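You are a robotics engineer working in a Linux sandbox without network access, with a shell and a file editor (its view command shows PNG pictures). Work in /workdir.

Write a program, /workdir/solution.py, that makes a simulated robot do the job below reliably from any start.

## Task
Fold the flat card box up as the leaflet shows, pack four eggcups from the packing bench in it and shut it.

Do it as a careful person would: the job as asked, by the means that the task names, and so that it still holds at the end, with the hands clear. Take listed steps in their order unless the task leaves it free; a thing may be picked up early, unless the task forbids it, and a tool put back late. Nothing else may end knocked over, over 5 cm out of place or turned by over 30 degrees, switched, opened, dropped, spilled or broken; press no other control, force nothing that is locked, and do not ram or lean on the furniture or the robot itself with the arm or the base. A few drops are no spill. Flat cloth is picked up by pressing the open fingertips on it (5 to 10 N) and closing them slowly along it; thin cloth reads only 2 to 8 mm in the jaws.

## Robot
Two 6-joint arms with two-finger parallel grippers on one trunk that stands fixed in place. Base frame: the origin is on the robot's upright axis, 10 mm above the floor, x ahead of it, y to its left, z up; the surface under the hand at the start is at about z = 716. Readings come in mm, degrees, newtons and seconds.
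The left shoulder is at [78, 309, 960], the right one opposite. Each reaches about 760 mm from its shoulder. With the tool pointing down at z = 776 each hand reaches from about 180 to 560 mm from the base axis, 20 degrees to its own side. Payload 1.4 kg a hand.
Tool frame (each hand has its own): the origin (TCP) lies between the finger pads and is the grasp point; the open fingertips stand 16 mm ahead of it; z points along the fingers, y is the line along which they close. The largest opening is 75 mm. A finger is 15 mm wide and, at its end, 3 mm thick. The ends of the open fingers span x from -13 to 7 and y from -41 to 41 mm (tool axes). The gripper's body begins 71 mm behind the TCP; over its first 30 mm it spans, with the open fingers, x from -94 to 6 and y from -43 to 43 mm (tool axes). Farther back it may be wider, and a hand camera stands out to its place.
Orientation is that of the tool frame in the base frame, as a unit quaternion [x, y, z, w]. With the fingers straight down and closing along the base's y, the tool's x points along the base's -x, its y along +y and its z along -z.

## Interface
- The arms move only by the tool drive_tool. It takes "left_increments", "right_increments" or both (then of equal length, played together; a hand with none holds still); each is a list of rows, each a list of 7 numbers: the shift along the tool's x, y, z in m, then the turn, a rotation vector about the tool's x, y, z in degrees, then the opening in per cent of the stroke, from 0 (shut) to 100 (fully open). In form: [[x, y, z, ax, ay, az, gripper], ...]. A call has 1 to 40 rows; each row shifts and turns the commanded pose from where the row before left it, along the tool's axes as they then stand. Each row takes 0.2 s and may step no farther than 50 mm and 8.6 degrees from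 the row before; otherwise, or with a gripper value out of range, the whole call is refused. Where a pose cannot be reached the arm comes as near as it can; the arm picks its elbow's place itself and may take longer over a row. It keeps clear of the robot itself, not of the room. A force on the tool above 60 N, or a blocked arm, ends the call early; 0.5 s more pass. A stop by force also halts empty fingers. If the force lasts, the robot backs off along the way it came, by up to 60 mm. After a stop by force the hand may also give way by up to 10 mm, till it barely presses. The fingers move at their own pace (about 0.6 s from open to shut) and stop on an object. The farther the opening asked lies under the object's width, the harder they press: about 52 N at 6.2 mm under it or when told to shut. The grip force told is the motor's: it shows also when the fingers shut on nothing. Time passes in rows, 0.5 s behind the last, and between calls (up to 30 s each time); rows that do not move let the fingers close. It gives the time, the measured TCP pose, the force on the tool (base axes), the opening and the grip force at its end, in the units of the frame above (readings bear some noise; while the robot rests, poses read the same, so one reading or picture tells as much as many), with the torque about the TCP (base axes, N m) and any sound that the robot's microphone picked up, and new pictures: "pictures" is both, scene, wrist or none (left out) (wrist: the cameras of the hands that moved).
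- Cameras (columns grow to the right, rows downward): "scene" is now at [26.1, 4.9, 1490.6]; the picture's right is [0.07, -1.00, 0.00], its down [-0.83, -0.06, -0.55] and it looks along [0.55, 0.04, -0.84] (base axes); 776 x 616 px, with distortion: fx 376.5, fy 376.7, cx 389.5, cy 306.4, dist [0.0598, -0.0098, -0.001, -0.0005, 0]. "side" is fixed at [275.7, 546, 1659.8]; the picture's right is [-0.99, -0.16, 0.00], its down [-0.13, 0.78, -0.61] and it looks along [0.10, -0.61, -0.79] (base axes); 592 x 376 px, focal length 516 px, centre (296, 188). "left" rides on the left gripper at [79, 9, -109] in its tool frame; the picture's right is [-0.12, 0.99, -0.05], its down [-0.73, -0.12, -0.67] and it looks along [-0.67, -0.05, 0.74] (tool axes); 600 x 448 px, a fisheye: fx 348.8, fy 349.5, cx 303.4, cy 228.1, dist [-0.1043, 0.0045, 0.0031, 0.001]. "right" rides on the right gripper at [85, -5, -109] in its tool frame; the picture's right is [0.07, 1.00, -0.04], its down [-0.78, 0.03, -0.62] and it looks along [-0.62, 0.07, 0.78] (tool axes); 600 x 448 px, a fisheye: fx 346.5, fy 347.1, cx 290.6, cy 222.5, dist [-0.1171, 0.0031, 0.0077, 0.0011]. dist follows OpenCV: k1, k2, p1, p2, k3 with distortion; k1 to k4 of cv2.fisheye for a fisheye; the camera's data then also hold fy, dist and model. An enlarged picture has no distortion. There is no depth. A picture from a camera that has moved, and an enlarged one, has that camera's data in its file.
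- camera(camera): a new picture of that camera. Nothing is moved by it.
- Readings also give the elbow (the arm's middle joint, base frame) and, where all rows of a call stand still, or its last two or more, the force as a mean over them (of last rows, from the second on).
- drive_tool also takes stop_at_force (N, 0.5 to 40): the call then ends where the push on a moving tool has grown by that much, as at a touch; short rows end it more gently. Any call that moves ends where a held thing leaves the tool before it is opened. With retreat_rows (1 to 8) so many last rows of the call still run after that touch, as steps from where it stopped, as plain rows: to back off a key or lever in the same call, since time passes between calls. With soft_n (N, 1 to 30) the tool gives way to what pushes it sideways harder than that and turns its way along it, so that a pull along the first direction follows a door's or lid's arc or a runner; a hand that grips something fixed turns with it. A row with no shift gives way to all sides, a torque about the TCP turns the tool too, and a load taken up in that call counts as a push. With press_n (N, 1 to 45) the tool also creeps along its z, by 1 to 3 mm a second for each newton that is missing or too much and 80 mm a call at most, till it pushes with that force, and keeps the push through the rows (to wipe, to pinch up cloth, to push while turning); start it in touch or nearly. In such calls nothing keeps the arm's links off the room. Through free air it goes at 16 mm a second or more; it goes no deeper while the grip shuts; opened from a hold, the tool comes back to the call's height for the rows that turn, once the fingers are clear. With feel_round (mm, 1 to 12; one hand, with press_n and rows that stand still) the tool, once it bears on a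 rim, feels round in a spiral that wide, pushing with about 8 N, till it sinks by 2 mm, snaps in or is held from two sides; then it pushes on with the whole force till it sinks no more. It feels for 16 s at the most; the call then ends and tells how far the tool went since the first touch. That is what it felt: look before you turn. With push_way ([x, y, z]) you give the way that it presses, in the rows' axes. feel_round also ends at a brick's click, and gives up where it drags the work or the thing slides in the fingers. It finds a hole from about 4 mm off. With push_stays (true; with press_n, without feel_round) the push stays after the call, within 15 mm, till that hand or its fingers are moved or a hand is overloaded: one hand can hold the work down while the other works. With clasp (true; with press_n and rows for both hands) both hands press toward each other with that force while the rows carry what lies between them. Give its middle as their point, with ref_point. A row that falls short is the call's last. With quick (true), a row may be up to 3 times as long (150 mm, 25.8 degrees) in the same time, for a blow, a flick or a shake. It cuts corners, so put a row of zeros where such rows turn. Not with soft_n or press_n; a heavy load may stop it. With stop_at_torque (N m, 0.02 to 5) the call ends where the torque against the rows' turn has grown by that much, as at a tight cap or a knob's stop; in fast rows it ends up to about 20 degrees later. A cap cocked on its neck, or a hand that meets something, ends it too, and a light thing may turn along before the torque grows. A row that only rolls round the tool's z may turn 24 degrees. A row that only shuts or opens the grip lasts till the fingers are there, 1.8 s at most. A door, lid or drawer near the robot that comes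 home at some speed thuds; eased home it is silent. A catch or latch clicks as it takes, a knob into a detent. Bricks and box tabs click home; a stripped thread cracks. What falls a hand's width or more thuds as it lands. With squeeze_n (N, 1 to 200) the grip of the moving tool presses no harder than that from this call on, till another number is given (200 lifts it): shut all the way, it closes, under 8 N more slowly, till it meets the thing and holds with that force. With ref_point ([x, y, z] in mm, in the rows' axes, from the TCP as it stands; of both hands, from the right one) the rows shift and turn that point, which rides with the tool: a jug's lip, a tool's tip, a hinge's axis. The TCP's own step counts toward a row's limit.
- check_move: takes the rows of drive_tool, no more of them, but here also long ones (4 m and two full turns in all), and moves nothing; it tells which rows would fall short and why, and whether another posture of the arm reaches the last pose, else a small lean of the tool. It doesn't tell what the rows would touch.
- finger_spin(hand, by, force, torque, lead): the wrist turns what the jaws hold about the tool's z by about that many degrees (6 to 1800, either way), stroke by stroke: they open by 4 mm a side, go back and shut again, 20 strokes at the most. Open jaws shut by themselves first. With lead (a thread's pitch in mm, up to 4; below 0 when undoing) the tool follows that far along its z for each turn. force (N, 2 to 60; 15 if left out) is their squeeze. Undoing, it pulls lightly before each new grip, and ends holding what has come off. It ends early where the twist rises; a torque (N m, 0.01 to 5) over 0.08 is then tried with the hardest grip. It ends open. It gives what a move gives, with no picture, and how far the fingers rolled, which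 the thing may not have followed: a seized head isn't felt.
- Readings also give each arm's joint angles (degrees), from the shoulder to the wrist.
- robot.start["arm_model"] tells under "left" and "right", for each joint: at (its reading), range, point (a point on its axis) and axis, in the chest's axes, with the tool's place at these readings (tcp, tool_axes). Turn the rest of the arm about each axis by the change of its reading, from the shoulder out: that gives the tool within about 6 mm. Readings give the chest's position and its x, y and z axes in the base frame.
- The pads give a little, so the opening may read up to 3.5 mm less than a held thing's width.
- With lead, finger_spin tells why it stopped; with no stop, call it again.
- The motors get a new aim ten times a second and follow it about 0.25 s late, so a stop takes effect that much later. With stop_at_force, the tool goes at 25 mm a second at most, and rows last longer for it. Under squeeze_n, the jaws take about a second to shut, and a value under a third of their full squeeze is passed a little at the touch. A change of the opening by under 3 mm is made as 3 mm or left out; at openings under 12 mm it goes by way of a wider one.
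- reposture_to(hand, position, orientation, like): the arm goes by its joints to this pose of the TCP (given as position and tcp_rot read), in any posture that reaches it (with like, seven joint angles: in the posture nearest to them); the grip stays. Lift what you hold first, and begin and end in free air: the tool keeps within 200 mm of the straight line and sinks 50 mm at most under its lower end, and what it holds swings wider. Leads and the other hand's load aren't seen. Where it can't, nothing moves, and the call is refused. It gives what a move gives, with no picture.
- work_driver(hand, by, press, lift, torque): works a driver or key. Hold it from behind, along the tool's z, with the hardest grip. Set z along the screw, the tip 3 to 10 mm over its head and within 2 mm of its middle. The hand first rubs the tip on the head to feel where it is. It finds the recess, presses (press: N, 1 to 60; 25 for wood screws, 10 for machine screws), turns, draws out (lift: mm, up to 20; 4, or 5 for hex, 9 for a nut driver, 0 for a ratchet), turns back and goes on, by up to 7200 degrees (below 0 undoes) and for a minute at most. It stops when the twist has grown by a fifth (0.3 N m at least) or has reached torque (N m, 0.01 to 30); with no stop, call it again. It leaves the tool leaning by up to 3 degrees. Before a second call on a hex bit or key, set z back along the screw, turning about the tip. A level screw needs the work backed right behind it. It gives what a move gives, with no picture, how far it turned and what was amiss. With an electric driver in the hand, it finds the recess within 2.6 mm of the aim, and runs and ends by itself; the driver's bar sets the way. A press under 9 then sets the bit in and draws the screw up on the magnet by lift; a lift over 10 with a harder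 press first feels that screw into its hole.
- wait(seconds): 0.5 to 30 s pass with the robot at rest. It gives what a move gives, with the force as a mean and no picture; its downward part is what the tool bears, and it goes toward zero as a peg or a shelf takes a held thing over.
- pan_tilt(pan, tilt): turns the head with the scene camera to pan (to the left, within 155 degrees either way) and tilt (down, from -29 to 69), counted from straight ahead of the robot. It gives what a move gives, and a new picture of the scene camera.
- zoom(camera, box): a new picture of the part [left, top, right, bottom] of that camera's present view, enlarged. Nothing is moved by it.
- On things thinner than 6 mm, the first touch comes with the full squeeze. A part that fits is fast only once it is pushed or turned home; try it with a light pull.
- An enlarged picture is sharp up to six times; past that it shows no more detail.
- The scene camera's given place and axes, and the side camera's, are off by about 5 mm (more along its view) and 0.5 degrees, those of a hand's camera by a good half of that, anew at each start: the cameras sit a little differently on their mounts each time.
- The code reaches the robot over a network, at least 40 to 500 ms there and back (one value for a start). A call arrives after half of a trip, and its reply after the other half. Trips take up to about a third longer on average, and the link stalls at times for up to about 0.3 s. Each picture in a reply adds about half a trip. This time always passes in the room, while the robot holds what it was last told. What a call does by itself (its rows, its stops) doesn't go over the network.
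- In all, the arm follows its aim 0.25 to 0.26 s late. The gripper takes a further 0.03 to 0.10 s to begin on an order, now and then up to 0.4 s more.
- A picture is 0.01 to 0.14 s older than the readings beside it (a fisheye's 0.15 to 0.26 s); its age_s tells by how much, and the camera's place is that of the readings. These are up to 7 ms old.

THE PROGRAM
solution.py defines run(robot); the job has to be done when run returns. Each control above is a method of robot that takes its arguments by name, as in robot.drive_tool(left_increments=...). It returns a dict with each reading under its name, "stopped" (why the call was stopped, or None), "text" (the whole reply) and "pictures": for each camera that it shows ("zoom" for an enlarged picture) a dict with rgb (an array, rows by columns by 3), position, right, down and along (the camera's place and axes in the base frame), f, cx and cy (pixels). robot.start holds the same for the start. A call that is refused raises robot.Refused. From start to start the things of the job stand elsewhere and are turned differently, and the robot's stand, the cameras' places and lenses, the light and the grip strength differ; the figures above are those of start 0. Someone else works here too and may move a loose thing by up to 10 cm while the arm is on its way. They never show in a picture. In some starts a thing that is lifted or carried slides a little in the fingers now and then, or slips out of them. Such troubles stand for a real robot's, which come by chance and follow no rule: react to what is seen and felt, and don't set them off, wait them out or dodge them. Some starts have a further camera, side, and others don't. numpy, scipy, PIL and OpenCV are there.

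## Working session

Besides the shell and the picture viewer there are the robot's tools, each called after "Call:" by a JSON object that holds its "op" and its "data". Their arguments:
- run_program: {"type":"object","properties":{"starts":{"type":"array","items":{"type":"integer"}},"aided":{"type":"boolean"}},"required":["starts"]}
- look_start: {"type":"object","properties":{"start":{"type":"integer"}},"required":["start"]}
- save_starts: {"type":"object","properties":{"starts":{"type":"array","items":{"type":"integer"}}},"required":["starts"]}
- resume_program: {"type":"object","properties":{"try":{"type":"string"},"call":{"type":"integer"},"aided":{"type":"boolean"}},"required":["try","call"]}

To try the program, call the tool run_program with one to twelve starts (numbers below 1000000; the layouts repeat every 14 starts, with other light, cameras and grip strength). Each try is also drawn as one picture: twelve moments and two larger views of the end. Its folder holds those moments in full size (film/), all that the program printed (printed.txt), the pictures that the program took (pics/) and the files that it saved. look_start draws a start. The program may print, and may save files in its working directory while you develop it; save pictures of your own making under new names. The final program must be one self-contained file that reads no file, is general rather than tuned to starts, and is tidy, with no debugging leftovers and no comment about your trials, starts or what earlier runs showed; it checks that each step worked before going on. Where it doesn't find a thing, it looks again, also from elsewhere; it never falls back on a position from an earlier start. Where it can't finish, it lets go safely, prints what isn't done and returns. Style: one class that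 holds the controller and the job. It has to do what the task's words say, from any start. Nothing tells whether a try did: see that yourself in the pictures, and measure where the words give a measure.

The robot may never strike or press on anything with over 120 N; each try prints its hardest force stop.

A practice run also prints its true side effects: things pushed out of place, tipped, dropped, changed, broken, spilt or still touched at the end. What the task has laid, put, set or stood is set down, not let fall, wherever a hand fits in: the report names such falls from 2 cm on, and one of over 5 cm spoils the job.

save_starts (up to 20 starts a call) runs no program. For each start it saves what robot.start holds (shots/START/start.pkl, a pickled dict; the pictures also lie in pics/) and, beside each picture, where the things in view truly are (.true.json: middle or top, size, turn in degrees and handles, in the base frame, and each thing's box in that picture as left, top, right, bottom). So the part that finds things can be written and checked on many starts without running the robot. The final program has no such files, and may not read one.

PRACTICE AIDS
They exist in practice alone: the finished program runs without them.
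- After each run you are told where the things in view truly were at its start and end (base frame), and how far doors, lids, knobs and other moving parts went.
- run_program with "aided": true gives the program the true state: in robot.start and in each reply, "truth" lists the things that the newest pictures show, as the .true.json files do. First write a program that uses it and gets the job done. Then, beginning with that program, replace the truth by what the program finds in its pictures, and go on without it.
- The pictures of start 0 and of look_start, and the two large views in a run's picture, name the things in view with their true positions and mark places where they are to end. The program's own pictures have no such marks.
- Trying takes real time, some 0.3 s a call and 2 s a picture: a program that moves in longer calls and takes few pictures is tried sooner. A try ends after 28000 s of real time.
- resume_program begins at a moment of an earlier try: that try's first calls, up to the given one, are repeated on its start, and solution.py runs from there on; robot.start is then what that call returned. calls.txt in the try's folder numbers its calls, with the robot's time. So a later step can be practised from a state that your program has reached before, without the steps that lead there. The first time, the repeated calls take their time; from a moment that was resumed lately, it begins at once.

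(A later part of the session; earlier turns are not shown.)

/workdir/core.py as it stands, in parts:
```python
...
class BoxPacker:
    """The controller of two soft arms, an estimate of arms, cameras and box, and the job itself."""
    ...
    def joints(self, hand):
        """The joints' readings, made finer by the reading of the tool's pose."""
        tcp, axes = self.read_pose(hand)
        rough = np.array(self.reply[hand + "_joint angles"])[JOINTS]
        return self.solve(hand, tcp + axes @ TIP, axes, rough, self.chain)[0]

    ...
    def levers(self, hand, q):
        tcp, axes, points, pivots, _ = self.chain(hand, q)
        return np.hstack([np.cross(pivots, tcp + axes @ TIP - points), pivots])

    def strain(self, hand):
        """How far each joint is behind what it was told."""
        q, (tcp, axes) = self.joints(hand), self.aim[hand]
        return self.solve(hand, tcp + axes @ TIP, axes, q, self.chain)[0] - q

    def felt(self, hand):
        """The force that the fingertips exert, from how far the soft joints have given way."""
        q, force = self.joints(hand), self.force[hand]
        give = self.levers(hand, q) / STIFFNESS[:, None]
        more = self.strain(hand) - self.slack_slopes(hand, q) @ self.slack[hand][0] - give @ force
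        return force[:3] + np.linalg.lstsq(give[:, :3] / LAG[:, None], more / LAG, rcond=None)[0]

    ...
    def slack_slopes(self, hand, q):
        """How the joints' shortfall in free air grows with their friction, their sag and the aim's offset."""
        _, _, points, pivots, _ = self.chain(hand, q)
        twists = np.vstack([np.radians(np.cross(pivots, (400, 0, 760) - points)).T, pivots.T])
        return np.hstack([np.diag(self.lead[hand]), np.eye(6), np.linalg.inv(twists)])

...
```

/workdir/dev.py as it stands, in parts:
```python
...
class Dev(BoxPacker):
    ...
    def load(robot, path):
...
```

```bash
cd /workdir && cat src/d_see.py src/f_job.py
```

```text
    # ------------------------------------------------------------------ the estimate

    def frames(self, state=None):
        """For each panel, the turn and shift that take points of the flat blank to the room."""
        state = self.state if state is None else state
        frames = {"floor": (turn(state[BOX[3]] * EZ), state[BOX[:3]])}
        for name in CREASES:
            parent, pivot, axis, _ = PANELS[name]
            pivot, step = np.array([*pivot, THICK / 2]), turn(np.array([*axis, 0]) * state[FOLD[name]])
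            axes, shift = frames[parent]
            frames[name] = (axes @ step, shift + axes @ (pivot - step @ pivot))
        return frames

    def spot(self, x, y, z=0.0):
        """A point of the box frame in the room."""
        return self.state[BOX[:3]] + turn(self.state[BOX[3]] * EZ) @ [x, y, z]

    def shoot(self, camera, box=None):
        """A new picture, with what is needed to tell where it was truly taken from."""
        if box is None:
            picture = self.call("camera", camera=camera)["pictures"][camera]
        else:
            picture = self.call("zoom", camera=camera, box=[int(v) for v in box])["pictures"]["zoom"]
        place = np.array(picture["position"], float)
        axes = Rotation.from_matrix(np.array([picture["right"], picture["down"], picture["along"]]).T).as_matrix()
        picture = dict(picture, camera=camera, told=(place, axes))
        if camera in HANDS:
            tcp, tool = self.read_pose(camera)
            picture.update(q=self.posture(camera), told=(tool.T @ (place - tcp), tool.T @ axes))
        picture["arms"] = {hand: (self.posture(hand), self.reply[hand + "_opening"]) for hand in HANDS}
        return picture

    def eye(self, picture):
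        """A picture's true place and axes, and how these shift and turn with the unknowns."""
        camera, (place, axes) = picture["camera"], picture["told"]
        error = self.state[MOUNT[camera]] + self.state[JITTER]
        place, axes = place + axes @ error[:3], axes @ turn(error[3:])
        slopes = np.zeros((6, UNKNOWNS))
        if camera in HANDS:
            tcp, tool = self.true_pose(camera, picture["q"])
            place, axes = tcp + tool @ place, tool @ axes
            slopes[:, ARM[camera]] = self.error_slopes(camera, picture["q"], place)
        slopes[:, MOUNT[camera]] = slopes[:, JITTER] = np.kron(np.eye(2), axes)
        return place, axes, slopes

    def pixels(self, picture, points):
        place, axes, _ = self.eye(picture)
        return project(picture, (points - place) @ axes)

    def pixel_slopes(self, picture, points, owners=None):
        """How the pixels of points move with the unknowns (points by 2 by unknowns); owners names their panels."""
        place, axes, slopes = self.eye(picture)
        rays = points - place
        lens = np.stack([project(picture, (rays + e / 2) @ axes) - project(picture, (rays - e / 2) @ axes)
                         for e in np.eye(3)], -1)
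        moves = np.radians(np.cross(rays[:, :, None], slopes[None, 3:], axis=1)) - slopes[:3]
        if owners is not None:
            moves[:, :, BOX[:3]] += np.eye(3)
            moves[:, :, BOX[3]] += np.radians(np.cross(EZ, points - self.state[BOX[:3]]))
            for name, (turned, shift) in list(self.frames().items())[1:]:
                riders = np.isin(owners, branch(name))
                pivot, axis = turned @ [*PANELS[name][1], THICK / 2] + shift, turned @ [*PANELS[name][2], 0]
                moves[riders, :, FOLD[name]] = np.radians(np.cross(axis, points[riders] - pivot))
        return lens @ moves

    def correct(self, prior, slopes, misses, weights):
        """One step from the present estimate to the best fit of prior and misses; gives the doubt that is left."""
        root = np.linalg.cholesky(self.doubt + 1e-9 * np.eye(UNKNOWNS))
        scaled = (slopes * np.sqrt(weights)[:, None]) @ root
        doubt = root @ np.linalg.inv(np.eye(UNKNOWNS) + scaled.T @ scaled) @ root.T
        self.state = prior + doubt @ slopes.T @ (weights * (misses + slopes @ (self.state - prior)))
        return (doubt + doubt.T) / 2

    def forget(self, unknowns, spreads, values=None):
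        self.doubt[unknowns], self.doubt[:, unknowns] = 0, 0
        self.doubt[unknowns, unknowns] = np.square(spreads)
        if values is not None:
            self.state[unknowns] = values

    def arm_balls(self, picture):
        """The balls of both arms that may hide things in a picture."""
        if "balls" not in picture:
            balls = [self.balls(hand, q, grip, self.true_pose(hand, q)) for hand, (q, grip) in picture["arms"].items()]
            picture["balls"] = np.vstack([b[:24] if hand == picture["camera"] else b for hand, b in zip(HANDS, balls)])
        return picture["balls"]

    def behind_arms(self, picture, place, points):
        balls = self.arm_balls(picture)
        centres, reach = balls[:, :3] - place, np.linalg.norm(points - place, axis=1)[:, None]
        along = unit(points - place) @ centres.T
        return ((np.sum(centres ** 2, 1) - along ** 2 < (1.15 * balls[:, 3] + 3) ** 2)
                & (along > 0) & (along < reach + 10)).any(1)

    def outline(self, picture, place, state, names=PANELS):
        """The card's edges in view, where a face that looks upward ends: points, the ways off it, and panels."""
        frames, folds = self.frames(state), np.r_[state[list(FOLD.values())], 90]
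        points, outs, tangents, owners = [], [], [], []
        for name in EDGES.keys() & names:
            (middle, out, crease), (axes, shift) = EDGES[name], frames[name]
            sharp = np.abs(folds[crease]) > 40
            middle, out = middle[sharp] @ axes.T + shift, out[sharp] @ axes.T
            face = axes[:, 2] * np.sign((place - shift - THICK / 2 * axes[:, 2]) @ axes[:, 2]) + 0 * out
            on_end = (np.sum((place - middle) * out, 1) > 0) & (out[:, 2] > face[:, 2]) & (out[:, 2] > 0.3)
            for chosen, side, way in ((~on_end & (face[:, 2] > 0.3), 1, out), (on_end, 1, face), (on_end, -1, -face)):
                points.append((middle + side * THICK / 2 * face)[chosen])
                outs.append(way[chosen])
                tangents.append(np.cross(out, face)[chosen])
                owners += [name] * chosen.sum()
        points, outs, tangents, owners = np.vstack(points), np.vstack(outs), np.vstack(tangents), np.array(owners)
        hidden = self.behind_arms(picture, place, points)
        for i, (name, (axes, shift)) in enumerate(frames.items()):
            start, end = (points + 0.4 * outs - shift) @ axes, (place - shift) @ axes
            for level in (0, THICK):
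                t = (level - start[:, 2]) / (end[2] - start[:, 2] + 1e-9)
                hidden |= (t > 1e-3) & (t < 1) & (panel_at(start + t[:, None] * (end - start)) == i) & (owners != name)
        return points[~hidden], outs[~hidden], tangents[~hidden], owners[~hidden]

    def edge_pixels(self, picture, state=None, names=PANELS):
        """The edges in view as points, panels, pixels and the picture's directions from light to dark."""
        place, axes, _ = self.eye(picture)
        points, outs, tangents, owners = self.outline(picture, place, self.state if state is None else state, names)
        at, off, along = (project(picture, (points + step - place) @ axes) for step in (0, outs, tangents))
        across = unit((along - at)[:, ::-1] * (1, -1))
        across *= np.sign(np.sum((off - at) * across, 1))[:, None]
        inside = ((at > 4) & (at < np.array(picture["rgb"].shape[1::-1]) - 5)).all(1)
        inside &= unit(points - place) @ axes[:, 2] > 0.6
        return points[inside], owners[inside], at[inside], across[inside]

    @staticmethod
    def lightness(picture, blur):
        return np.log(cv2.GaussianBlur(picture["rgb"][..., 0].astype(np.float32), (0, 0), blur) + 40)

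    def fit(self, picture):
        """Corrects the estimate by the card's edges in a picture; gives how many were found, of how many."""
        self.forget(JITTER, np.repeat((0.8, 0.2) if picture["camera"] in HANDS else (0.2, 0.02), 3), 0)
        light, prior = self.lightness(picture, 0.9), self.state.copy()
        for span in (24, 16, 10, 6, 4, 3):
            points, owners, at, across = self.edge_pixels(picture)
            if len(points) < 20:
                self.state = prior
                return 0, len(points)
            slopes = np.einsum("ni,niu->nu", across, self.pixel_slopes(picture, points, owners))
            limit = np.minimum(span, 3 + 3 * np.sqrt(np.sum(slopes @ self.doubt * slopes, 1)))
            steps = np.arange(-span - 1.5, span + 1.6, 0.25)
            profile = np.exp(sample(light, at[:, None] + steps[:, None] * across[:, None]))
            drop = np.nan_to_num(profile[:, :-12] - profile[:, 12:]) * (np.abs(steps[6:-6]) <= limit[:, None])
            misses = steps[6:-6][drop.argmax(1)]
            found = (drop.max(1) > 12) & (np.abs(misses) < limit - 0.3)
            guess, left = self.state, misses
            for scale in (span, span / 2, span / 4, span / 4):
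                self.state = guess
                doubt = self.correct(prior, slopes, misses, found / (1 + (left / scale) ** 2) ** 2 / (2 * scale) ** 2)
                left = misses - slopes @ (self.state - guess)
        good = int(np.sum(found & (np.abs(left) < 1.5)))
        self.last = (at + misses[:, None] * across, found & (np.abs(left) < 1.5), at, self.state[JITTER].copy())
        if good < max(20, 0.4 * len(points)):
            self.state = prior
            return 0, len(points)
        self.doubt, self.state[JITTER] = doubt, 0
        return good, len(points)

    def gauge_mount(self, hand):
        """Corrects a hand camera's place on its bracket by where it sees the fingertips over the card."""
        whole = self.shoot(hand)
        for side in (1, -1):
            tcp, tool = self.true_pose(hand, whole["q"])
            apex = (tcp + tool @ [6.5, side * (self.reply[hand + "_opening"] / 2 + 1.5), TIP[2]])[None]
            picture = self.shoot(hand, np.tile(self.pixels(whole, apex)[0], 2) + (-52, -39, 52, 39))
            light = cv2.GaussianBlur(picture["rgb"][..., 0], (0, 0), 2)
            _, labels = cv2.connectedComponents(np.uint8(light < np.mean(np.percentile(light, (3, 70)))))
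            rows, columns = np.nonzero(labels == np.bincount(labels[-1], minlength=2)[1:].argmax() + 1)
            if len(rows) < 2000 or rows.min() < 5:
                continue
            seen = np.array([columns[rows < rows.min() + 15].mean(), rows.min()])
            slopes = self.pixel_slopes(picture, apex)[0]
            slopes[:, np.r_[ARM[hand], JITTER]] = 0
            self.doubt = self.correct(self.state, slopes, seen - self.pixels(picture, apex)[0], np.full(2, 1 / 16))

    def bench_map(self, picture, lift=0.0):
        """The picture as seen from straight above; the pixel at row r and column c shows MAP_ORIGIN + 2 (r, c)."""
        x, y = np.meshgrid(MAP_ORIGIN[0] + 2.0 * np.arange(400), MAP_ORIGIN[1] + 2.0 * np.arange(800), indexing="ij")
        at = self.pixels(picture, np.stack([x, y, np.full_like(x, self.state[BOX[2]] + lift)], -1)).astype(np.float32)
        return cv2.remap(picture["rgb"].astype(np.float32), at[..., 0], at[..., 1], cv2.INTER_LINEAR)

    def find_blank(self, picture):
        """Sets the box's place to where the flat blank's shape best fits a light, yellow patch; gives that fit."""
        view = self.bench_map(picture)
        yellow = cv2.copyMakeBorder(np.clip(1.5 * view[..., 0] - view[..., 2] - 0.3 * view[..., 1], 0, None),
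                                    170, 170, 170, 170, cv2.BORDER_REPLICATE)
        grid = np.stack(np.meshgrid(*[2.0 * np.arange(-190, 191)] * 2, indexing="ij"), -1).reshape(-1, 2)
        best = 0
        for angle in np.arange(-60, 60.1, 2.5):
            shape = np.float32(panel_at(grid @ turn(angle * EZ)[:2, :2]) >= 0).reshape(381, 381)
            kernel = shape - cv2.GaussianBlur(shape, (0, 0), 6)
            _, score, _, at = cv2.minMaxLoc(cv2.matchTemplate(yellow, 2 * kernel / np.abs(kernel).sum(), cv2.TM_CCORR))
            if score > best:
                best, self.state[BOX[[0, 1, 3]]] = score, (*MAP_ORIGIN + 2 * (np.array(at[::-1]) + 20), angle)
        self.forget(BOX[[0, 1, 3]], (30, 30, 5))
        return best

    def overview(self):
        """An enlarged picture of the box from the head."""
        corners = np.array([axes @ [*p, 0] + shift for name, (axes, shift) in self.frames().items()
                            for p in PANELS[name][3]])
        at = self.pixels(self.scene, corners)
        half = max(np.ptp(at, axis=0) / (2, 1.6)) + 22
        return self.shoot("scene", np.tile((at.min(0) + at.max(0)) / 2, 2) + half * np.array([-1, -0.8, 1, 0.8]))

    # ------------------------------------------------------------------ the job

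    def calibrate(self, hand, spots):
        """Learns an arm's errors from pictures of the flat blank, taken over these spots in various postures."""
        side, obstacles, chance = -1 if hand == "left" else 1, self.obstacles(), np.random.default_rng(0)
        for x, y in spots:
            for _ in range(60):
                toward = side * chance.uniform(0, 130)
                axes = down(toward + chance.uniform(-80, 80), chance.uniform(10, 45), toward)
                way = self.way((x, y, SAFE), axes, STROKE)
                if self.margin(hand, [way], obstacles) > 10:
                    self.swing({hand: way})
                    self.fit(self.shoot(hand))
                    break
```

```bash
cd /workdir && cat dev.py e4.py e5.py build.sh dry.py lg.sh show.sh ed.py; sed -n '/^def main/,$p' runs/021_start4/solution.py
```

```text
import pickle, os, time, traceback
np.set_printoptions(precision=1, suppress=True, linewidth=200)
LOG = open('log.txt', 'a')
def log(*a): print(*a, file=LOG, flush=True)
NAMES = {'left side': 'far side', 'right side': 'near side', 'front wall': 'front', 'wall top': 'rim', 'inner wall': 'inner', 'back wall': 'back', 'lid': 'lid', 'lid flap': 'flap',
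         'left front ear': 'far front ear', 'right front ear': 'near front ear', 'left back ear': 'far back ear', 'right back ear': 'near back ear', 'left lid wing': 'far wing', 'right lid wing': 'near wing'}
def short(n): return ''.join(w[0] for w in n.split()).upper() if ' ' in n else n
class Dev(BoxPacker):
    ncall = 0; npic = 0
    def call(self, control, **k):
        self.ncall += 1
        r = BoxPacker.call(self, control, **k)
        self.note(r)
        for line in r['text'].split('\n'):
            if not line.startswith(('t:', 'left_', 'right_', 'chest', 'head', 'left joints', 'right joints')) and control not in ('camera', 'zoom'): log('   >>', self.ncall, line[:300])
        return r
    def note(self, r):
        if not hasattr(self, 'T'): self.T = {}
        self.fresh = set()
        for t in r.get('truth', []):
            if t['name'].startswith('flat'):
                n = NAMES.get(t['name'][14:], t['name'][14:]); self.T[n] = t; self.fresh.add(n)
    def truth(self, *names):
        if '' not in self.T: return ''
        b = self.T['']
        return 'T[%d %d %d %d t%d] ' % (*b['centre'], b['yaw'] % 360 - 180, b['tilt']) + ' '.join('%s=%.1f%s' % (short(n), self.T[n]['now'], '' if n in self.fresh else '?') for n in (names or CREASES) if n in self.T and (names or abs(self.T[n]['now']) > 1))
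    def choose(self, hand, options, ways, *a):
        o = BoxPacker.choose(self, hand, options, ways, *a)
        log('   choose', hand, o if not isinstance(o, np.ndarray) else 'yaw %.0f lean %.0f toward %.0f' % (bearing(np.cross(o[:, 1], EZ) - o[:, 0]), np.degrees(np.arccos(-o[2, 2])), bearing(o[:, 2])), 'room %.0f' % self.margin(hand, ways(o), self.obstacles()), ' '.join('%s%.0f' % p for p in zip(('joint', 'elbow', 'bench', 'box', 'trunk', 'arm'), self.rooms) if p[1] < 12))
        return o
    def fit(self, p):
        r = BoxPacker.fit(self, p)
        log('   fit', self.ncall, p['camera'], r, self.state[BOX], 'jit', self.last[3] * [1, 1, 1, 10, 10, 10] if r[0] else '')
        return r
    def gauge_mount(self, hand):
        BoxPacker.gauge_mount(self, hand); log('   mount', hand, self.state[MOUNT[hand]])
    def hold(self, hand, *a):
        BoxPacker.hold(self, hand, *a); log('   hold', self.force[hand][2].round(), self.strain(hand))
    def tell(self, tag, hand, *names):
        log(self.ncall, tag, hand[0], self.local(self.tip(hand)[0]), 'F', turn(-self.state[BOX[3]] * EZ) @ self.felt(hand), self.truth(*names))
    watch = (); tags = ()
    def pad(self, tag, hand, crease, out, side=1):
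        if self.watch and tag.split()[0] in self.tags: self.shoot(hand)
        q = self.joints(hand); L = self.levers(hand, q); Wr = np.linalg.solve(L / STIFFNESS[:, None], self.strain(hand) - self.slack_slopes(hand, q) @ self.slack[hand][0])
        p, A = self.tip(hand); o = heading(out + self.state[BOX[3]])
        p = self.local(p + A[:, 1] * np.sign(A[:, 1] @ o) * side * self.reply[hand + '_opening'] / 2 - A[:, 0] * np.clip(60 * A[2, 0], -7, 6)) - np.r_[crease, 0]; F = self.felt(hand)
        log(self.ncall, tag, 'u %.1f v %.0f z %.1f Fu %.1f Fv %.1f Fz %.1f' % (p @ heading(out), p @ heading(out + 90), p[2], F @ o, F @ np.cross(EZ, o), F[2]), 'g %.1f %.0f' % (self.reply[hand + '_opening'], self.reply[hand + '_grasp_force']), self.truth(*self.watch) if self.fresh else '')
    def shoot(self, camera, box=None):
        p = BoxPacker.shoot(self, camera, box)
        cv2.imwrite('p%03d_%s.jpg' % (self.ncall, camera), p['rgb'][..., ::-1], [1, 92])
        pickle.dump((dict(p, rgb=cv2.imencode('.png', p['rgb'])[1]), self.dump()), open('p%03d.pkl' % self.ncall, 'wb'))
        return p
    def dump(self): return {k: ({a: b for a, b in v.items() if a != 'pictures'} if k == 'reply' else v) for k, v in self.__dict__.items() if k not in ('robot', 'last')}
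    def save(self, tag):
        pickle.dump(self.dump(), open('ck_%s.pkl' % tag, 'wb')); log('== checkpoint', tag, 'call', self.ncall, 't', self.reply['t'], self.truth())
    @staticmethod
    def load(robot, path):
        b = Dev.__new__(Dev); b.__dict__.update(pickle.load(open(path, 'rb'))); b.robot = robot
        if 'lag' in b.__dict__:
            import glob
            b.slack = {h: SLACK for h in HANDS}; seen = set(); b.lead = {h: b.lead[h] / b.lag[h] for h in HANDS}; del b.lag
            for f in sorted(glob.glob(os.path.dirname(path) + '/p*.pkl')):
                c = Dev.__new__(Dev); c.__dict__.update(pickle.load(open(f, 'rb'))[1]); c.slack = b.slack
                for h in HANDS:
                    k = (h, *c.goal[h].round()); c.lead[h] = np.sign(c.lead[h])
                    if c.ncall < 128 and k not in seen: seen.add(k); c.gauge_slack(h)
            for h in HANDS: log(10 * b.slack[h][0])
        return b
    def play(self, tracks, **o):
        n = len(next(iter(tracks.values()))); g = 999; tg = 999
        for k in list(range(0, n, 3)) + [n - 1]:
            B = [self.balls(h, *(tracks[h][k][:2] if h in tracks else (self.goal[h], self.grip[h]))) for h in HANDS]
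            g = min(g, self.gap(*B)); tg = min(tg, *map(self.trunk_gap, B))
        if g < 15 or tg < 12: log('   !! gap %.0f trunk %.0f' % (g, tg))
        BoxPacker.play(self, tracks, **o)
def run(robot):
    try: main(robot)
    except Exception: log(traceback.format_exc(limit=-4))
def W(b,x,y,z,yaw,lean=0,toward=0,g=None,F=(0,0,0),at=(0,0,0)):
    th=b.state[BOX[3]]
    return Way(b.spot(x,y,z),down(yaw+th,lean,toward+th),g,np.r_[turn(th*EZ)@np.array(F,float),turn(th*EZ)@np.cross(at,F)])
def snap(b,cam='scene',at=(0,0,30),half=230):
    if not hasattr(b,'sc'): b.sc={k:v for k,v in b.shoot('scene').items() if k!='rgb'}
    u=b.pixels(b.sc,b.spot(*at)); h=half*b.sc['f']/np.linalg.norm(b.spot(*at)-b.sc['position'])
    return b.shoot('scene',[u[0]-h,u[1]-h*.79,u[0]+h,u[1]+h*.79])
def side(b,at=(0,0,30),half=130):
    P=b.robot.start['pictures']['side'] if 'side' in b.robot.start.get('pictures',{}) else pickle.load(open('/workdir/shots/4/start.pkl','rb'))['pictures']['side']
    v=np.array([P['right'],P['down'],P['along']])@(b.spot(*at)-P['position']); u=project(P,v); h=half*P['f']/v[2]; box=[int(x) for x in (u[0]-h,u[1]-h*.63,u[0]+h,u[1]+h*.63)]
    r=b.call('camera',camera='side')['pictures']['side'] if box is None else b.call('zoom',camera='side',box=box)['pictures']['zoom']
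    cv2.imwrite('p%03d_side.jpg'%b.ncall,r['rgb'][...,::-1])
def truebox(b):
    T=b.T; M={'near side':(-81.5,0),'far side':(81.5,0),'front':(0,86.5),'back':(0,-86.5)}
    ks=[k for k in M if k in b.fresh]
    A=np.array([M[k] for k in ks]+[(0,0)]);B=np.array([T[k]['pivot'][:2] for k in ks]+[T['']['centre'][:2]])
    a=A-A.mean(0);c=B-B.mean(0); th=np.degrees(np.arctan2(np.sum(a[:,0]*c[:,1]-a[:,1]*c[:,0]),np.sum(a*c))) if len(ks)>1 else T['']['yaw']%360-180
    return np.r_[B.mean(0)-turn(th*EZ)[:2,:2]@A.mean(0),th]
def sync(b): b.state[BOX[[0,1,3]]]=truebox(b)+(3,2,0)
def look(b):
    for n in CREASES:
        if n in b.T: b.state[FOLD[n]]=b.T[n]['now']
    b.forget(BOX[[0,1,3]],(6,6,2)); BoxPacker.fit(b,b.overview())
def folds(b):
    for n in CREASES:
        if n in b.T: b.state[FOLD[n]]=b.T[n]['now']
def main(robot):
    b=Dev.load(robot,'/workdir/runs/042_start4/ck_d.pkl')
    b.watch=('front','rim','inner','far side','far front ear','near side','near front ear')
    b.raise_front('left'); folds(b); b.crease_hem('left'); folds(b); b.save('d2'); b.roll_hem('left'); b.save('d3'); b.rise('left'); b.shoot('right')
    b.save('e')
#!/bin/bash
cd /workdir; cat src/[a-y]_*.py dev.py $1 > solution.py; cat src/[a-y]_*.py > core.py; python3 -c "import ast;ast.parse(open('solution.py').read())"
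"""dry run of solution.py with an ideal arm and no vision"""
import os,sys,pickle,numpy as np
os.makedirs('/workdir/tmp/dry',exist_ok=True); os.chdir('/workdir/tmp/dry'); open('log.txt','w').close(); sys.path.insert(0,'/workdir')
import solution as S
from scipy.spatial.transform import Rotation
start=pickle.load(open('/workdir/shots/4/start.pkl','rb'))
class Any(dict):
    def __missing__(s,k): return {'now':20.}
def call(b,control,**k):
    b.ncall+=1; r=dict(start,stopped=None); b.fresh=set()
    if hasattr(b,'goal'):
      for h in S.HANDS:
        t,A=b.chain(h,b.goal[h])[:2]; r[h+'_position']=t; r[h+'_tcp_rot']=Rotation.from_matrix(A).as_quat(); r[h+'_joint angles']=np.insert(b.goal[h],2,0); r[h+'_opening']=b.grip[h]
    r['pictures']=dict(start['pictures'],zoom=start['pictures']['scene']); b.reply=r; return r
S.Dev.call=call; S.Dev.shoot=S.BoxPacker.shoot; S.Dev.fit=S.BoxPacker.fit=lambda b,p,*a,**k:(100,100); S.Dev.tell=lambda *a:0; S.Dev.save=lambda *a:0; S.truebox=lambda b:b.state[S.BOX[[0,1,3]]]; S.sync=S.look=lambda *a,**k:0
class R: start=start
S.run(R); print(open('log.txt').read())
#!/bin/bash
cd /workdir; d=$(ls -d runs/${1:-}* | tail -1); cat $d/log.txt | tr -s ' ' | sed 's/\[ /[/g; s/ \]/]/g'; date +%T
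#!/bin/bash
# show.sh [cols] [scale] [glob]: log of the last run + montage of its pictures
cd /workdir; d=$(ls -d runs/* | tail -1); cat $d/log.txt; python3 mont.py tmp/a.png ${1:-3} ${2:-0.7} $(ls $d/p${3:-*}.jpg)
def sub(f,a,b):
    s=open(f).read(); assert a in s,(f,a); open(f,'w').write(s.replace(a,b))
def main(robot):
    b=Dev(robot)
    b.call('pan_tilt',pan=-5,tilt=62)
    b.gauge_friction()
    for h in HANDS: b.retire(h)
    p=b.shoot('scene'); b.find_blank(p); b.fit(p); b.scene=dict(p,rgb=None); b.fit(b.overview())
    b.visit('right',b.way((0,-60,40),down(30,10,30),75)); b.gauge_mount('right')
    b.calibrate('right',[(0,-60),(40,0),(0,-160)]); b.retire('right')
    b.calibrate('left',[(0,180),(60,180),(-60,180)])
    z=b.state[BOX[2]]; d=b.state[BOX[:2]]-(351.2,-161)
    for c,p in (((448,103),(480,300)),((316,134),(400,320)),((532,34),(560,270)),((262,31),(310,320))):
        b.carry('left',np.r_[c+d,z],np.r_[p,z])
    b.retire('left')
    b.drag('right',(0,-60),(400,0,0)); b.retire('right')
    b.forget(BOX[[0,1,3]],(15,15,4)); b.fit(b.overview())
    for h,S in (('right',[(0,-300),(-80,-220),(80,-220),(100,-60),(100,60),(0,60),(-100,60),(-100,-60),(0,-140),(0,-300)]),('left',[(0,160),(-100,100),(-100,-20),(0,-160),(100,-60),(100,60),(100,120),(0,60),(0,-80),(0,160)])):
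        s=1 if h=='right' else -1
        b.visit(h,b.way((0,-s*60,40),down(s*60,20,s*60),75)); b.gauge_mount(h)
        b.calibrate(h,S); b.retire(h)
    log(b.state[ARM['left']][:15],b.state[ARM['right']][:15],b.state[MOUNT['scene']]); log(truebox(b))
    b.save('a')
    for h in HANDS:
        s=1 if h=='right' else -1
        for x,y,A in ((0,0,down(s*45,15,s*45)),(60,-40,down(s*0,35,s*45)),(-60,40,down(s*95,35,s*95)),(0,-160,down(s*70,25,s*70))):
            b.visit(h,b.way((x,y,20),A,0)); o=[]
            for N in (3,6,12,24):
                b.move({h:[b.way((x,y,5),A,0,(0,0,-N))]*2},5); p,R=b.tip(h)
                C=np.array([p+R@[i,j,0] for i in (-6,7) for j in (-3,3)]); o.append(C[:,2].min()-b.state[BOX[2]]-3)
            log(h,x,y,b.local(p),np.array(o))
            b.move({h:[b.way((x,y,12),A,0)]*2},5); p,R=b.tip(h); C=np.array([p+R@[i,j,0] for i in (-6,7) for j in (-3,3)])
            u=b.pixels(b.scene,p); pic=b.shoot('scene',np.tile(u,2)+(-50,-40,50,40)); im=pic['rgb'][...,::-1].copy()
            for u in b.pixels(pic,C): cv2.circle(im,tuple(np.int32(u.round())),1,(0,0,255),-1)
            cv2.imwrite('p%03d_tip.jpg'%b.ncall,im[208:408,288:488])
        b.retire(h)
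```

```bash
cd /workdir && ./lg.sh | sed 's/T\[[^]]*\]//'; ls runs/043_start4; tail -20 runs/043_start4/calls.txt | cut -c1-200; python3 - <<'E'
import json
d=json.load(open('/workdir/shots/4/pics/000_scene.true.json')) if True else 0
print(json.dumps(d)[:3500])
E
```

```text
 choose left 10 room 28 
280 up u -18.5 v -1 z 91.7 Fu -1.3 Fv -0.3 Fz -1.6 g 0.0 38  front=84.0 rim=9.0 inner=31.6 FS=85.7 FFE=88.8 NS=87.8 NFE=89.0
281 off u 72.7 v 0 z 57.1 Fu -0.5 Fv -0.5 Fz -1.0 g 0.0 38  front=46.7 rim=2.5 inner=19.7 FS=85.7 FFE=85.7 NS=87.8 NFE=84.9
 choose left 30 room 11 arm11
285 pinch u 44.2 v 8 z 59.0 Fu 1.7 Fv 1.5 Fz 4.2 g 2.2 50  front=44.1 rim=2.2 inner=20.2 FS=85.7 FFE=85.7 NS=87.8 NFE=84.5
287 broken u 40.2 v 7 z 44.2 Fu 0.7 Fv -0.0 Fz -0.6 g 2.1 50  front=25.1 rim=11.3 inner=84.3 FS=85.7 FFE=85.7 NS=87.8 NFE=84.3
288 up u 19.3 v 8 z 70.5 Fu -1.1 Fv 0.0 Fz 1.1 g 2.1 50  front=61.5 rim=2.4 inner=43.6 FS=85.7 FFE=85.7 NS=87.6 NFE=86.7
289 off u -0.6 v 5 z 103.3 Fu -0.3 Fv -0.3 Fz 0.1 g 59.7 0  front=46.9 rim=2.4 inner=47.7 FS=85.7 FFE=85.7 NS=87.6 NFE=84.7
== checkpoint d2 call 289 t 666.2  front=46.9 rim=2.4 inner=47.7 flap=21.4? FS=85.7 FFE=85.7 FBE=85.6 FW=22.4? NS=87.6 NFE=84.7 NBE=86.0 NW=18.7?
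 choose left 10 room 10 box10
293 s 0 u 27.2 v -0 z 73.1 Fu -0.3 Fv -0.4 Fz -0.4 g 47.7 0  front=53.0 rim=2.5 inner=47.8 FS=85.7 FFE=85.7 NS=87.6 NFE=85.6
294 s 1 u -0.9 v 1 z 71.4 Fu -1.1 Fv 0.0 Fz -1.6 g 40.7 0  front=76.3 rim=3.6 inner=52.5 FS=85.5 FFE=87.7 NS=87.6 NFE=88.2
295 s 2 u -18.1 v 3 z 68.1 Fu -0.7 Fv -0.1 Fz -2.8 g 37.8 0  front=89.3 rim=5.6 inner=59.3 FS=85.5 FFE=89.5 NS=87.6 NFE=89.6
296 s 3 u -21.2 v 3 z 61.2 Fu -1.1 Fv -1.0 Fz -4.7 g 34.8 1  front=90.5 rim=10.0 inner=78.2 FS=85.5 FFE=90.2 NS=87.6 NFE=90.1
297 s 4 u -29.2 v -1 z 49.5 Fu -0.1 Fv -0.9 Fz -6.2 g 29.0 0  front=90.5 rim=11.8 inner=102.9 FS=85.5 FFE=90.3 NS=87.6 NFE=90.0
 >> 298 stopped in row 6 (left hand): the held thing left the tool; the commanded pose is now the measured one
298 s 5 u -20.1 v -1 z 40.7 Fu -0.1 Fv -0.1 Fz 0.4 g 19.4 5  front=90.4 rim=12.5 inner=128.3 FS=86.0 FFE=89.9 NS=87.6 NFE=89.9
300 shut u -10.7 v -1 z 40.7 Fu -0.6 Fv -0.4 Fz -7.3 g 9.1 49  front=90.6 rim=46.7 inner=125.3 FS=87.4 FFE=89.9 NS=88.1 NFE=89.9
301 open u -25.2 v -2 z 30.6 Fu 0.4 Fv 0.4 Fz -2.6 g 30.2 0  front=88.2 rim=33.9 inner=113.0 FS=87.6 FFE=89.4 NS=88.1 NFE=89.5
== checkpoint d3 call 301 t 688.8  front=88.2 rim=33.9 inner=113.0 flap=21.4? FS=87.6 FFE=89.4 FBE=85.6 FW=22.4? NS=88.1 NFE=89.5 NBE=86.0 NW=18.7?
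== checkpoint e call 303 t 690.5  front=51.9 rim=20.8 inner=71.6 flap=21.4? FS=87.7 FFE=85.7 FBE=83.5 FW=22.4? NS=88.1 NFE=85.9 NBE=85.9 NW=18.7?
19:22:47
calls.txt
ck_d2.pkl
ck_d3.pkl
ck_e.pkl
film
film.png
log.txt
p299.pkl
p299_right.jpg
p303.pkl
p303_right.jpg
pics
printed.txt
solution.py
284 648.6 s drive_tool
285 651.9 s drive_tool
286 654.7 s drive_tool
287 660.4 s wait
288 662.7 s drive_tool
289 666.2 s drive_tool
290 667.5 s drive_tool
291 671.2 s drive_tool
292 672.7 s drive_tool
293 674.6 s drive_tool
294 676.6 s drive_tool
295 678.5 s drive_tool
296 680.4 s drive_tool
297 682.3 s drive_tool
298 684.9 s drive_tool
299 685.2 s camera
300 687.2 s drive_tool
301 688.8 s drive_tool
302 690.5 s drive_tool
303 690.6 s camera
{"time_s": 0.0, "things": [{"name": "flat card box", "centre": [351.0, -161.0, 718.0], "size": [163.0, 173.0, 3.0], "yaw": 171.0, "tilt": 0, "foot_top_z": [717.0, 720.0], "box": [415, 292, 492, 364]}, {"name": "eggcup", "centre": [532.0, 34.0, 735.0], "size": [51.0, 51.0, 36.0], "yaw": -174.0, "tilt": 0, "foot_top_z": [717.0, 753.0], "box": [362, 249, 382, 272]}, {"name": "flat card box inside", "top": [351.0, -163.0, 720.0], "size": [136.0, 136.0], "yaw": 171.0}, {"name": "eggcup", "centre": [316.0, 134.0, 735.0], "size": [51.0, 51.0, 36.0], "yaw": 69.0, "tilt": 0, "foot_top_z": [717.0, 753.0], "box": [316, 327, 341, 353]}, {"name": "eggcup", "centre": [448.0, 103.0, 735.0], "size": [51.0, 51.0, 36.0], "yaw": 138.0, "tilt": 0, "foot_top_z": [717.0, 753.0], "box": [333, 277, 355, 302]}, {"name": "eggcup", "centre": [262.0, 31.0, 735.0], "size": [51.0, 51.0, 36.0], "yaw": -32.0, "tilt": 0, "foot_top_z": [717.0, 753.0], "box": [362, 348, 386, 374]}, {"name": "flat card box right side", "centre": [245.0, -144.0, 718.0], "moves": "turns", "axis": [0.16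, 0.99, 0.0], "pivot": [271.0, -148.0, 718.0], "now": -0.0, "shut_open": [90.0, 0.0], "box": [414, 354, 491, 385]}, {"name": "flat card box inner wall", "centre": [377.0, 7.0, 718.0], "handles": [[380.0, 23.0, 718.0]], "moves": "turns", "axis": [0.99, -0.16, 0.0], "pivot": [374.0, -18.0, 718.0], "now": -0.0, "shut_open": [90.0, 0.0], "box": [370, 289, 399, 350]}, {"name": "flat card box wall top", "centre": [373.0, -22.0, 718.0], "moves": "turns", "axis": [0.99, -0.16, 0.0], "pivot": [372.0, -25.0, 718.0], "now": -0.0, "shut_open": [90.0, 0.0], "box": [391, 291, 401, 351]}, {"name": "flat card box right back ear", "centre": [228.0, -255.0, 718.0], "handles": [[229.0, -277.0, 718.0]], "moves": "turns", "axis": [-0.99, 0.16, 0.0], "pivot": [232.0, -226.0, 718.0], "now": 0.0, "shut_open": [90.0, 0.0], "box": [491, 365, 518, 387]}, {"name": "flat card box back wall", "centre": [334.0, -272.0, 718.0], "moves": "turns", "axis": [-0.99, 0.16, 0.0], "pivot": [338.0, -247.0, 718.0], "now": -0.0, "shut_open": [90.0, 0.0], "box": [492, 301, 516, 367]}, {"name": "flat card box right front ear", "centre": [263.0, -33.0, 718.0], "handles": [[271.0, -12.0, 718.0]], "moves": "turns", "axis": [0.99, -0.16, 0.0], "pivot": [258.0, -62.0, 718.0], "now": -0.0, "shut_open": [90.0, 0.0], "box": [389, 352, 416, 375]}, {"name": "flat card box front wall", "centre": [369.0, -50.0, 718.0], "moves": "turns", "axis": [0.99, -0.16, 0.0], "pivot": [365.0, -75.0, 718.0], "now": -0.0, "shut_open": [90.0, 0.0], "box": [392, 289, 421, 354]}, {"name": "flat card box left side", "centre": [457.0, -178.0, 718.0], "moves": "turns", "axis": [-0.16, -0.99, 0.0], "pivot": [432.0, -174.0, 718.0], "now": -0.0, "shut_open": [90.0, 0.0], "box": [422, 275, 491, 300]}, {"name": "flat card box left back ear", "centre":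 [440.0, -288.0, 718.0], "handles": [[426.0, -308.0, 718.0]], "moves": "turns", "axis": [-0.99, 0.16, 0.0], "pivot": [445.0, -260.0, 718.0], "now": 0.0, "shut_open": [90.0, 0.0], "box": [490, 283, 515, 302]}, {"name": "flat card box left front ear", "centre": [474.0, -66.0, 718.0], "handles": [[468.0, -42.0, 718.0]], "moves": "turns", "axis": [0.99, -0.16, 0.0], "pivot": [471.0, -96.0, 718.0], "now": -0.0, "shut_open": [90.0, 0.0], "box": [399, 274, 424, 292]}]}
```

View /workdir/runs/043_start4/p299_right.jpg

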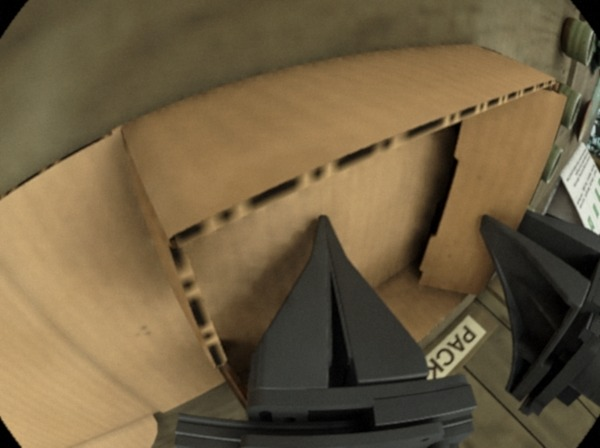

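```bash
cd /workdir && ls runs/043_start4/film; python3 - <<'E'
import pickle
d=pickle.load(open('/workdir/runs/043_start4/ck_d3.pkl','rb'))
for k,v in d['T'].items(): print(k,{a:b for a,b in v.items() if a not in('name','box','moves')})
E
```

```text
00_519s.png
01_547s.png
02_547s.png
03_577s.png
04_577s.png
05_609s.png
06_609s.png
07_644s.png
08_644s.png
09_678s.png
10_678s.png
11_691s.png
 {'centre': [391.0, -18.0, 718.0], 'size': [163.0, 173.0, 3.0], 'yaw': 177.0, 'tilt': 0, 'foot_top_z': [717.0, 720.0]}
inside {'top': [390.0, -20.0, 720.0], 'size': [136.0, 136.0], 'yaw': 177.0}
near side {'centre': [308.0, -14.0, 744.0], 'axis': [0.05, 1.0, 0.0], 'pivot': [309.0, -14.0, 718.0], 'now': 88.1, 'shut_open': [90.0, 0.0]}
inner {'centre': [394.0, 52.0, 754.0], 'handles': [[394.0, 42.0, 740.0]], 'axis': [1.0, -0.05, 0.0], 'pivot': [395.0, 66.0, 775.0], 'now': 113.0, 'shut_open': [90.0, 0.0]}
rim {'centre': [395.0, 68.0, 772.0], 'axis': [1.0, -0.05, 0.0], 'pivot': [395.0, 70.0, 769.0], 'now': 33.9, 'shut_open': [90.0, 0.0]}
near back ear {'centre': [332.0, -100.0, 745.0], 'handles': [[354.0, -103.0, 741.0]], 'axis': [-0.03, 0.0, 1.0], 'pivot': [304.0, -97.0, 744.0], 'now': 86.0, 'shut_open': [90.0, 0.0]}
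back {'centre': [385.0, -130.0, 718.0], 'axis': [-1.0, 0.05, 0.0], 'pivot': [386.0, -105.0, 718.0], 'now': 0.0, 'shut_open': [90.0, 0.0]}
near front ear {'centre': [342.0, 68.0, 745.0], 'handles': [[365.0, 67.0, 741.0]], 'axis': [0.03, 0.0, -1.0], 'pivot': [312.0, 69.0, 744.0], 'now': 89.5, 'shut_open': [90.0, 0.0]}
front {'centre': [395.0, 69.0, 744.0], 'axis': [1.0, -0.05, 0.0], 'pivot': [395.0, 68.0, 718.0], 'now': 88.2, 'shut_open': [90.0, 0.0]}
far side {'centre': [473.0, -22.0, 744.0], 'axis': [-0.05, -1.0, 0.0], 'pivot': [472.0, -22.0, 718.0], 'now': 87.6, 'shut_open': [90.0, 0.0]}
far back ear {'centre': [440.0, -106.0, 745.0], 'handles': [[418.0, -107.0, 735.0]], 'axis': [-0.04, 0.0, -1.0], 'pivot': [469.0, -105.0, 744.0], 'now': 85.6, 'shut_open': [90.0, 0.0]}
far front ear {'centre': [448.0, 63.0, 745.0], 'handles': [[425.0, 64.0, 736.0]], 'axis': [0.04, 0.0, 1.0], 'pivot': [477.0, 61.0, 744.0], 'now': 89.4, 'shut_open': [90.0, 0.0]}
near wing {'centre': [286.0, -237.0, 724.0], 'handles': [[271.0, -249.0, 729.0]], 'axis': [0.04, 1.0, 0.0], 'pivot': [305.0, -235.0, 718.0], 'now': 18.7, 'shut_open': [90.0, 0.0]}
flap {'centre': [377.0, -339.0, 726.0], 'handles': [[377.0, -352.0, 731.0]], 'axis': [-1.0, 0.04, 0.0], 'pivot': [378.0, -319.0, 718.0], 'now': 21.4, 'shut_open': [90.0, 0.0]}
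lid {'centre': [382.0, -238.0, 718.0], 'axis': [-1.0, 0.04, 0.0], 'pivot': [385.0, -156.0, 718.0], 'now': -0.0, 'shut_open': [90.0, 0.0]}
far wing {'centre': [477.0, -246.0, 726.0], 'handles': [[490.0, -258.0, 731.0]], 'axis': [-0.04, -1.0, 0.0], 'pivot': [459.0, -242.0, 718.0], 'now': 22.4, 'shut_open': [90.0, 0.0]}
```

```bash
cd /workdir && python3 - <<'E'
import pickle,numpy as np
import core as C
np.set_printoptions(precision=2,suppress=True,linewidth=200)
def L(p):
    b=C.BoxPacker.__new__(C.BoxPacker); b.__dict__.update(pickle.load(open(p,'rb'))); return b
a=L('runs/043_start4/ck_d2.pkl'); e=L('runs/043_start4/ck_e.pkl')
print(a.slack['left'][0].reshape(3,6)); print(a.slack['right'][0].reshape(3,6))
s=a.slack['left'][0].copy(); q=e.joints('left')
for z in (1,0):
    s[12:]*=z
    r=e.strain('left')-e.slack_slopes('left',q)@s
    print(z,r, np.radians(r)@e.levers('left',q)[:,:3])
print(a.strain('right'),e.strain('right'),e.force['right'], a.force['right'], e.felt('right'))
print(a.reply['text'])
E
grep -n -i "held" runs/043_start4/printed.txt | head
```

```text
[[ 0.16  0.62  0.36  0.23  0.38  0.34]
 [-0.02  0.15 -0.13 -0.01 -0.04 -0.  ]
 [ 0.67  2.45  0.17  0.26  0.12  0.1 ]]
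[[ 0.11  0.55  0.39  0.28  0.32  0.32]
 [-0.01 -0.04  0.18 -0.14 -0.17 -0.05]
 [ 0.88 -1.05 -1.3  -0.31  0.15 -0.19]]
1 [ 0.18 -0.33  0.18  0.28 -0.3   0.3 ] [-2.51 -1.26  1.59]
0 [-0.06 -0.3   0.02  0.65 -0.17  0.14] [-1.9   1.03  2.1 ]
[-0.14  6.92  3.57  9.48 12.72 -4.02] [-0.15  0.05  0.05 -0.54 -0.89  0.18] [0. 0. 0. 0. 0. 0.] [ -0.  -0. -24.   0.   0.   0.] [-0.44 -1.8   4.07]
t: 666.2
left_position: [393.9, 103.8, 840.0]
left_tcp_rot: [0.064, 0.965, 0.099, 0.235]
left_contact_force: [1.8, -1.6, -2.0]
left_wrist_torque: [-0.02, 0.0, -0.06]
left_opening: 59.7
left_grasp_force: 0.1
left_joint angles: [38.0, 25.3, 0.0, 107.9, 29.7, 114.6, 26.7]
left_elbow: [165.2, 217.8, 1199.0]
right_position: [369.2, -50.5, 726.5]
right_tcp_rot: [0.044, 0.956, 0.277, 0.081]
right_contact_force: [0.4, 0.2, 25.5]
right_wrist_torque: [0.18, 0.05, -0.03]
right_opening: 0.0
right_grasp_force: 38.3
right_joint angles: [25.9, 42.5, 0.0, 120.5, -8.1, 66.9, 36.4]
right_elbow: [238.9, -213.1, 1155.0]
left joints allow a turn about the tool's z of: [150.0, -90.0]
right joints allow a turn about the tool's z of: [80.0, -160.0]
chest position: [-0.2, 0.1, 960.0]
chest axes: [[1.0, 0.0, 0.0003], [0.0, 1.0, 0.0], [-0.0003, 0.0, 1.0]]
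head pan, tilt: [-5.1, 62.0]
```

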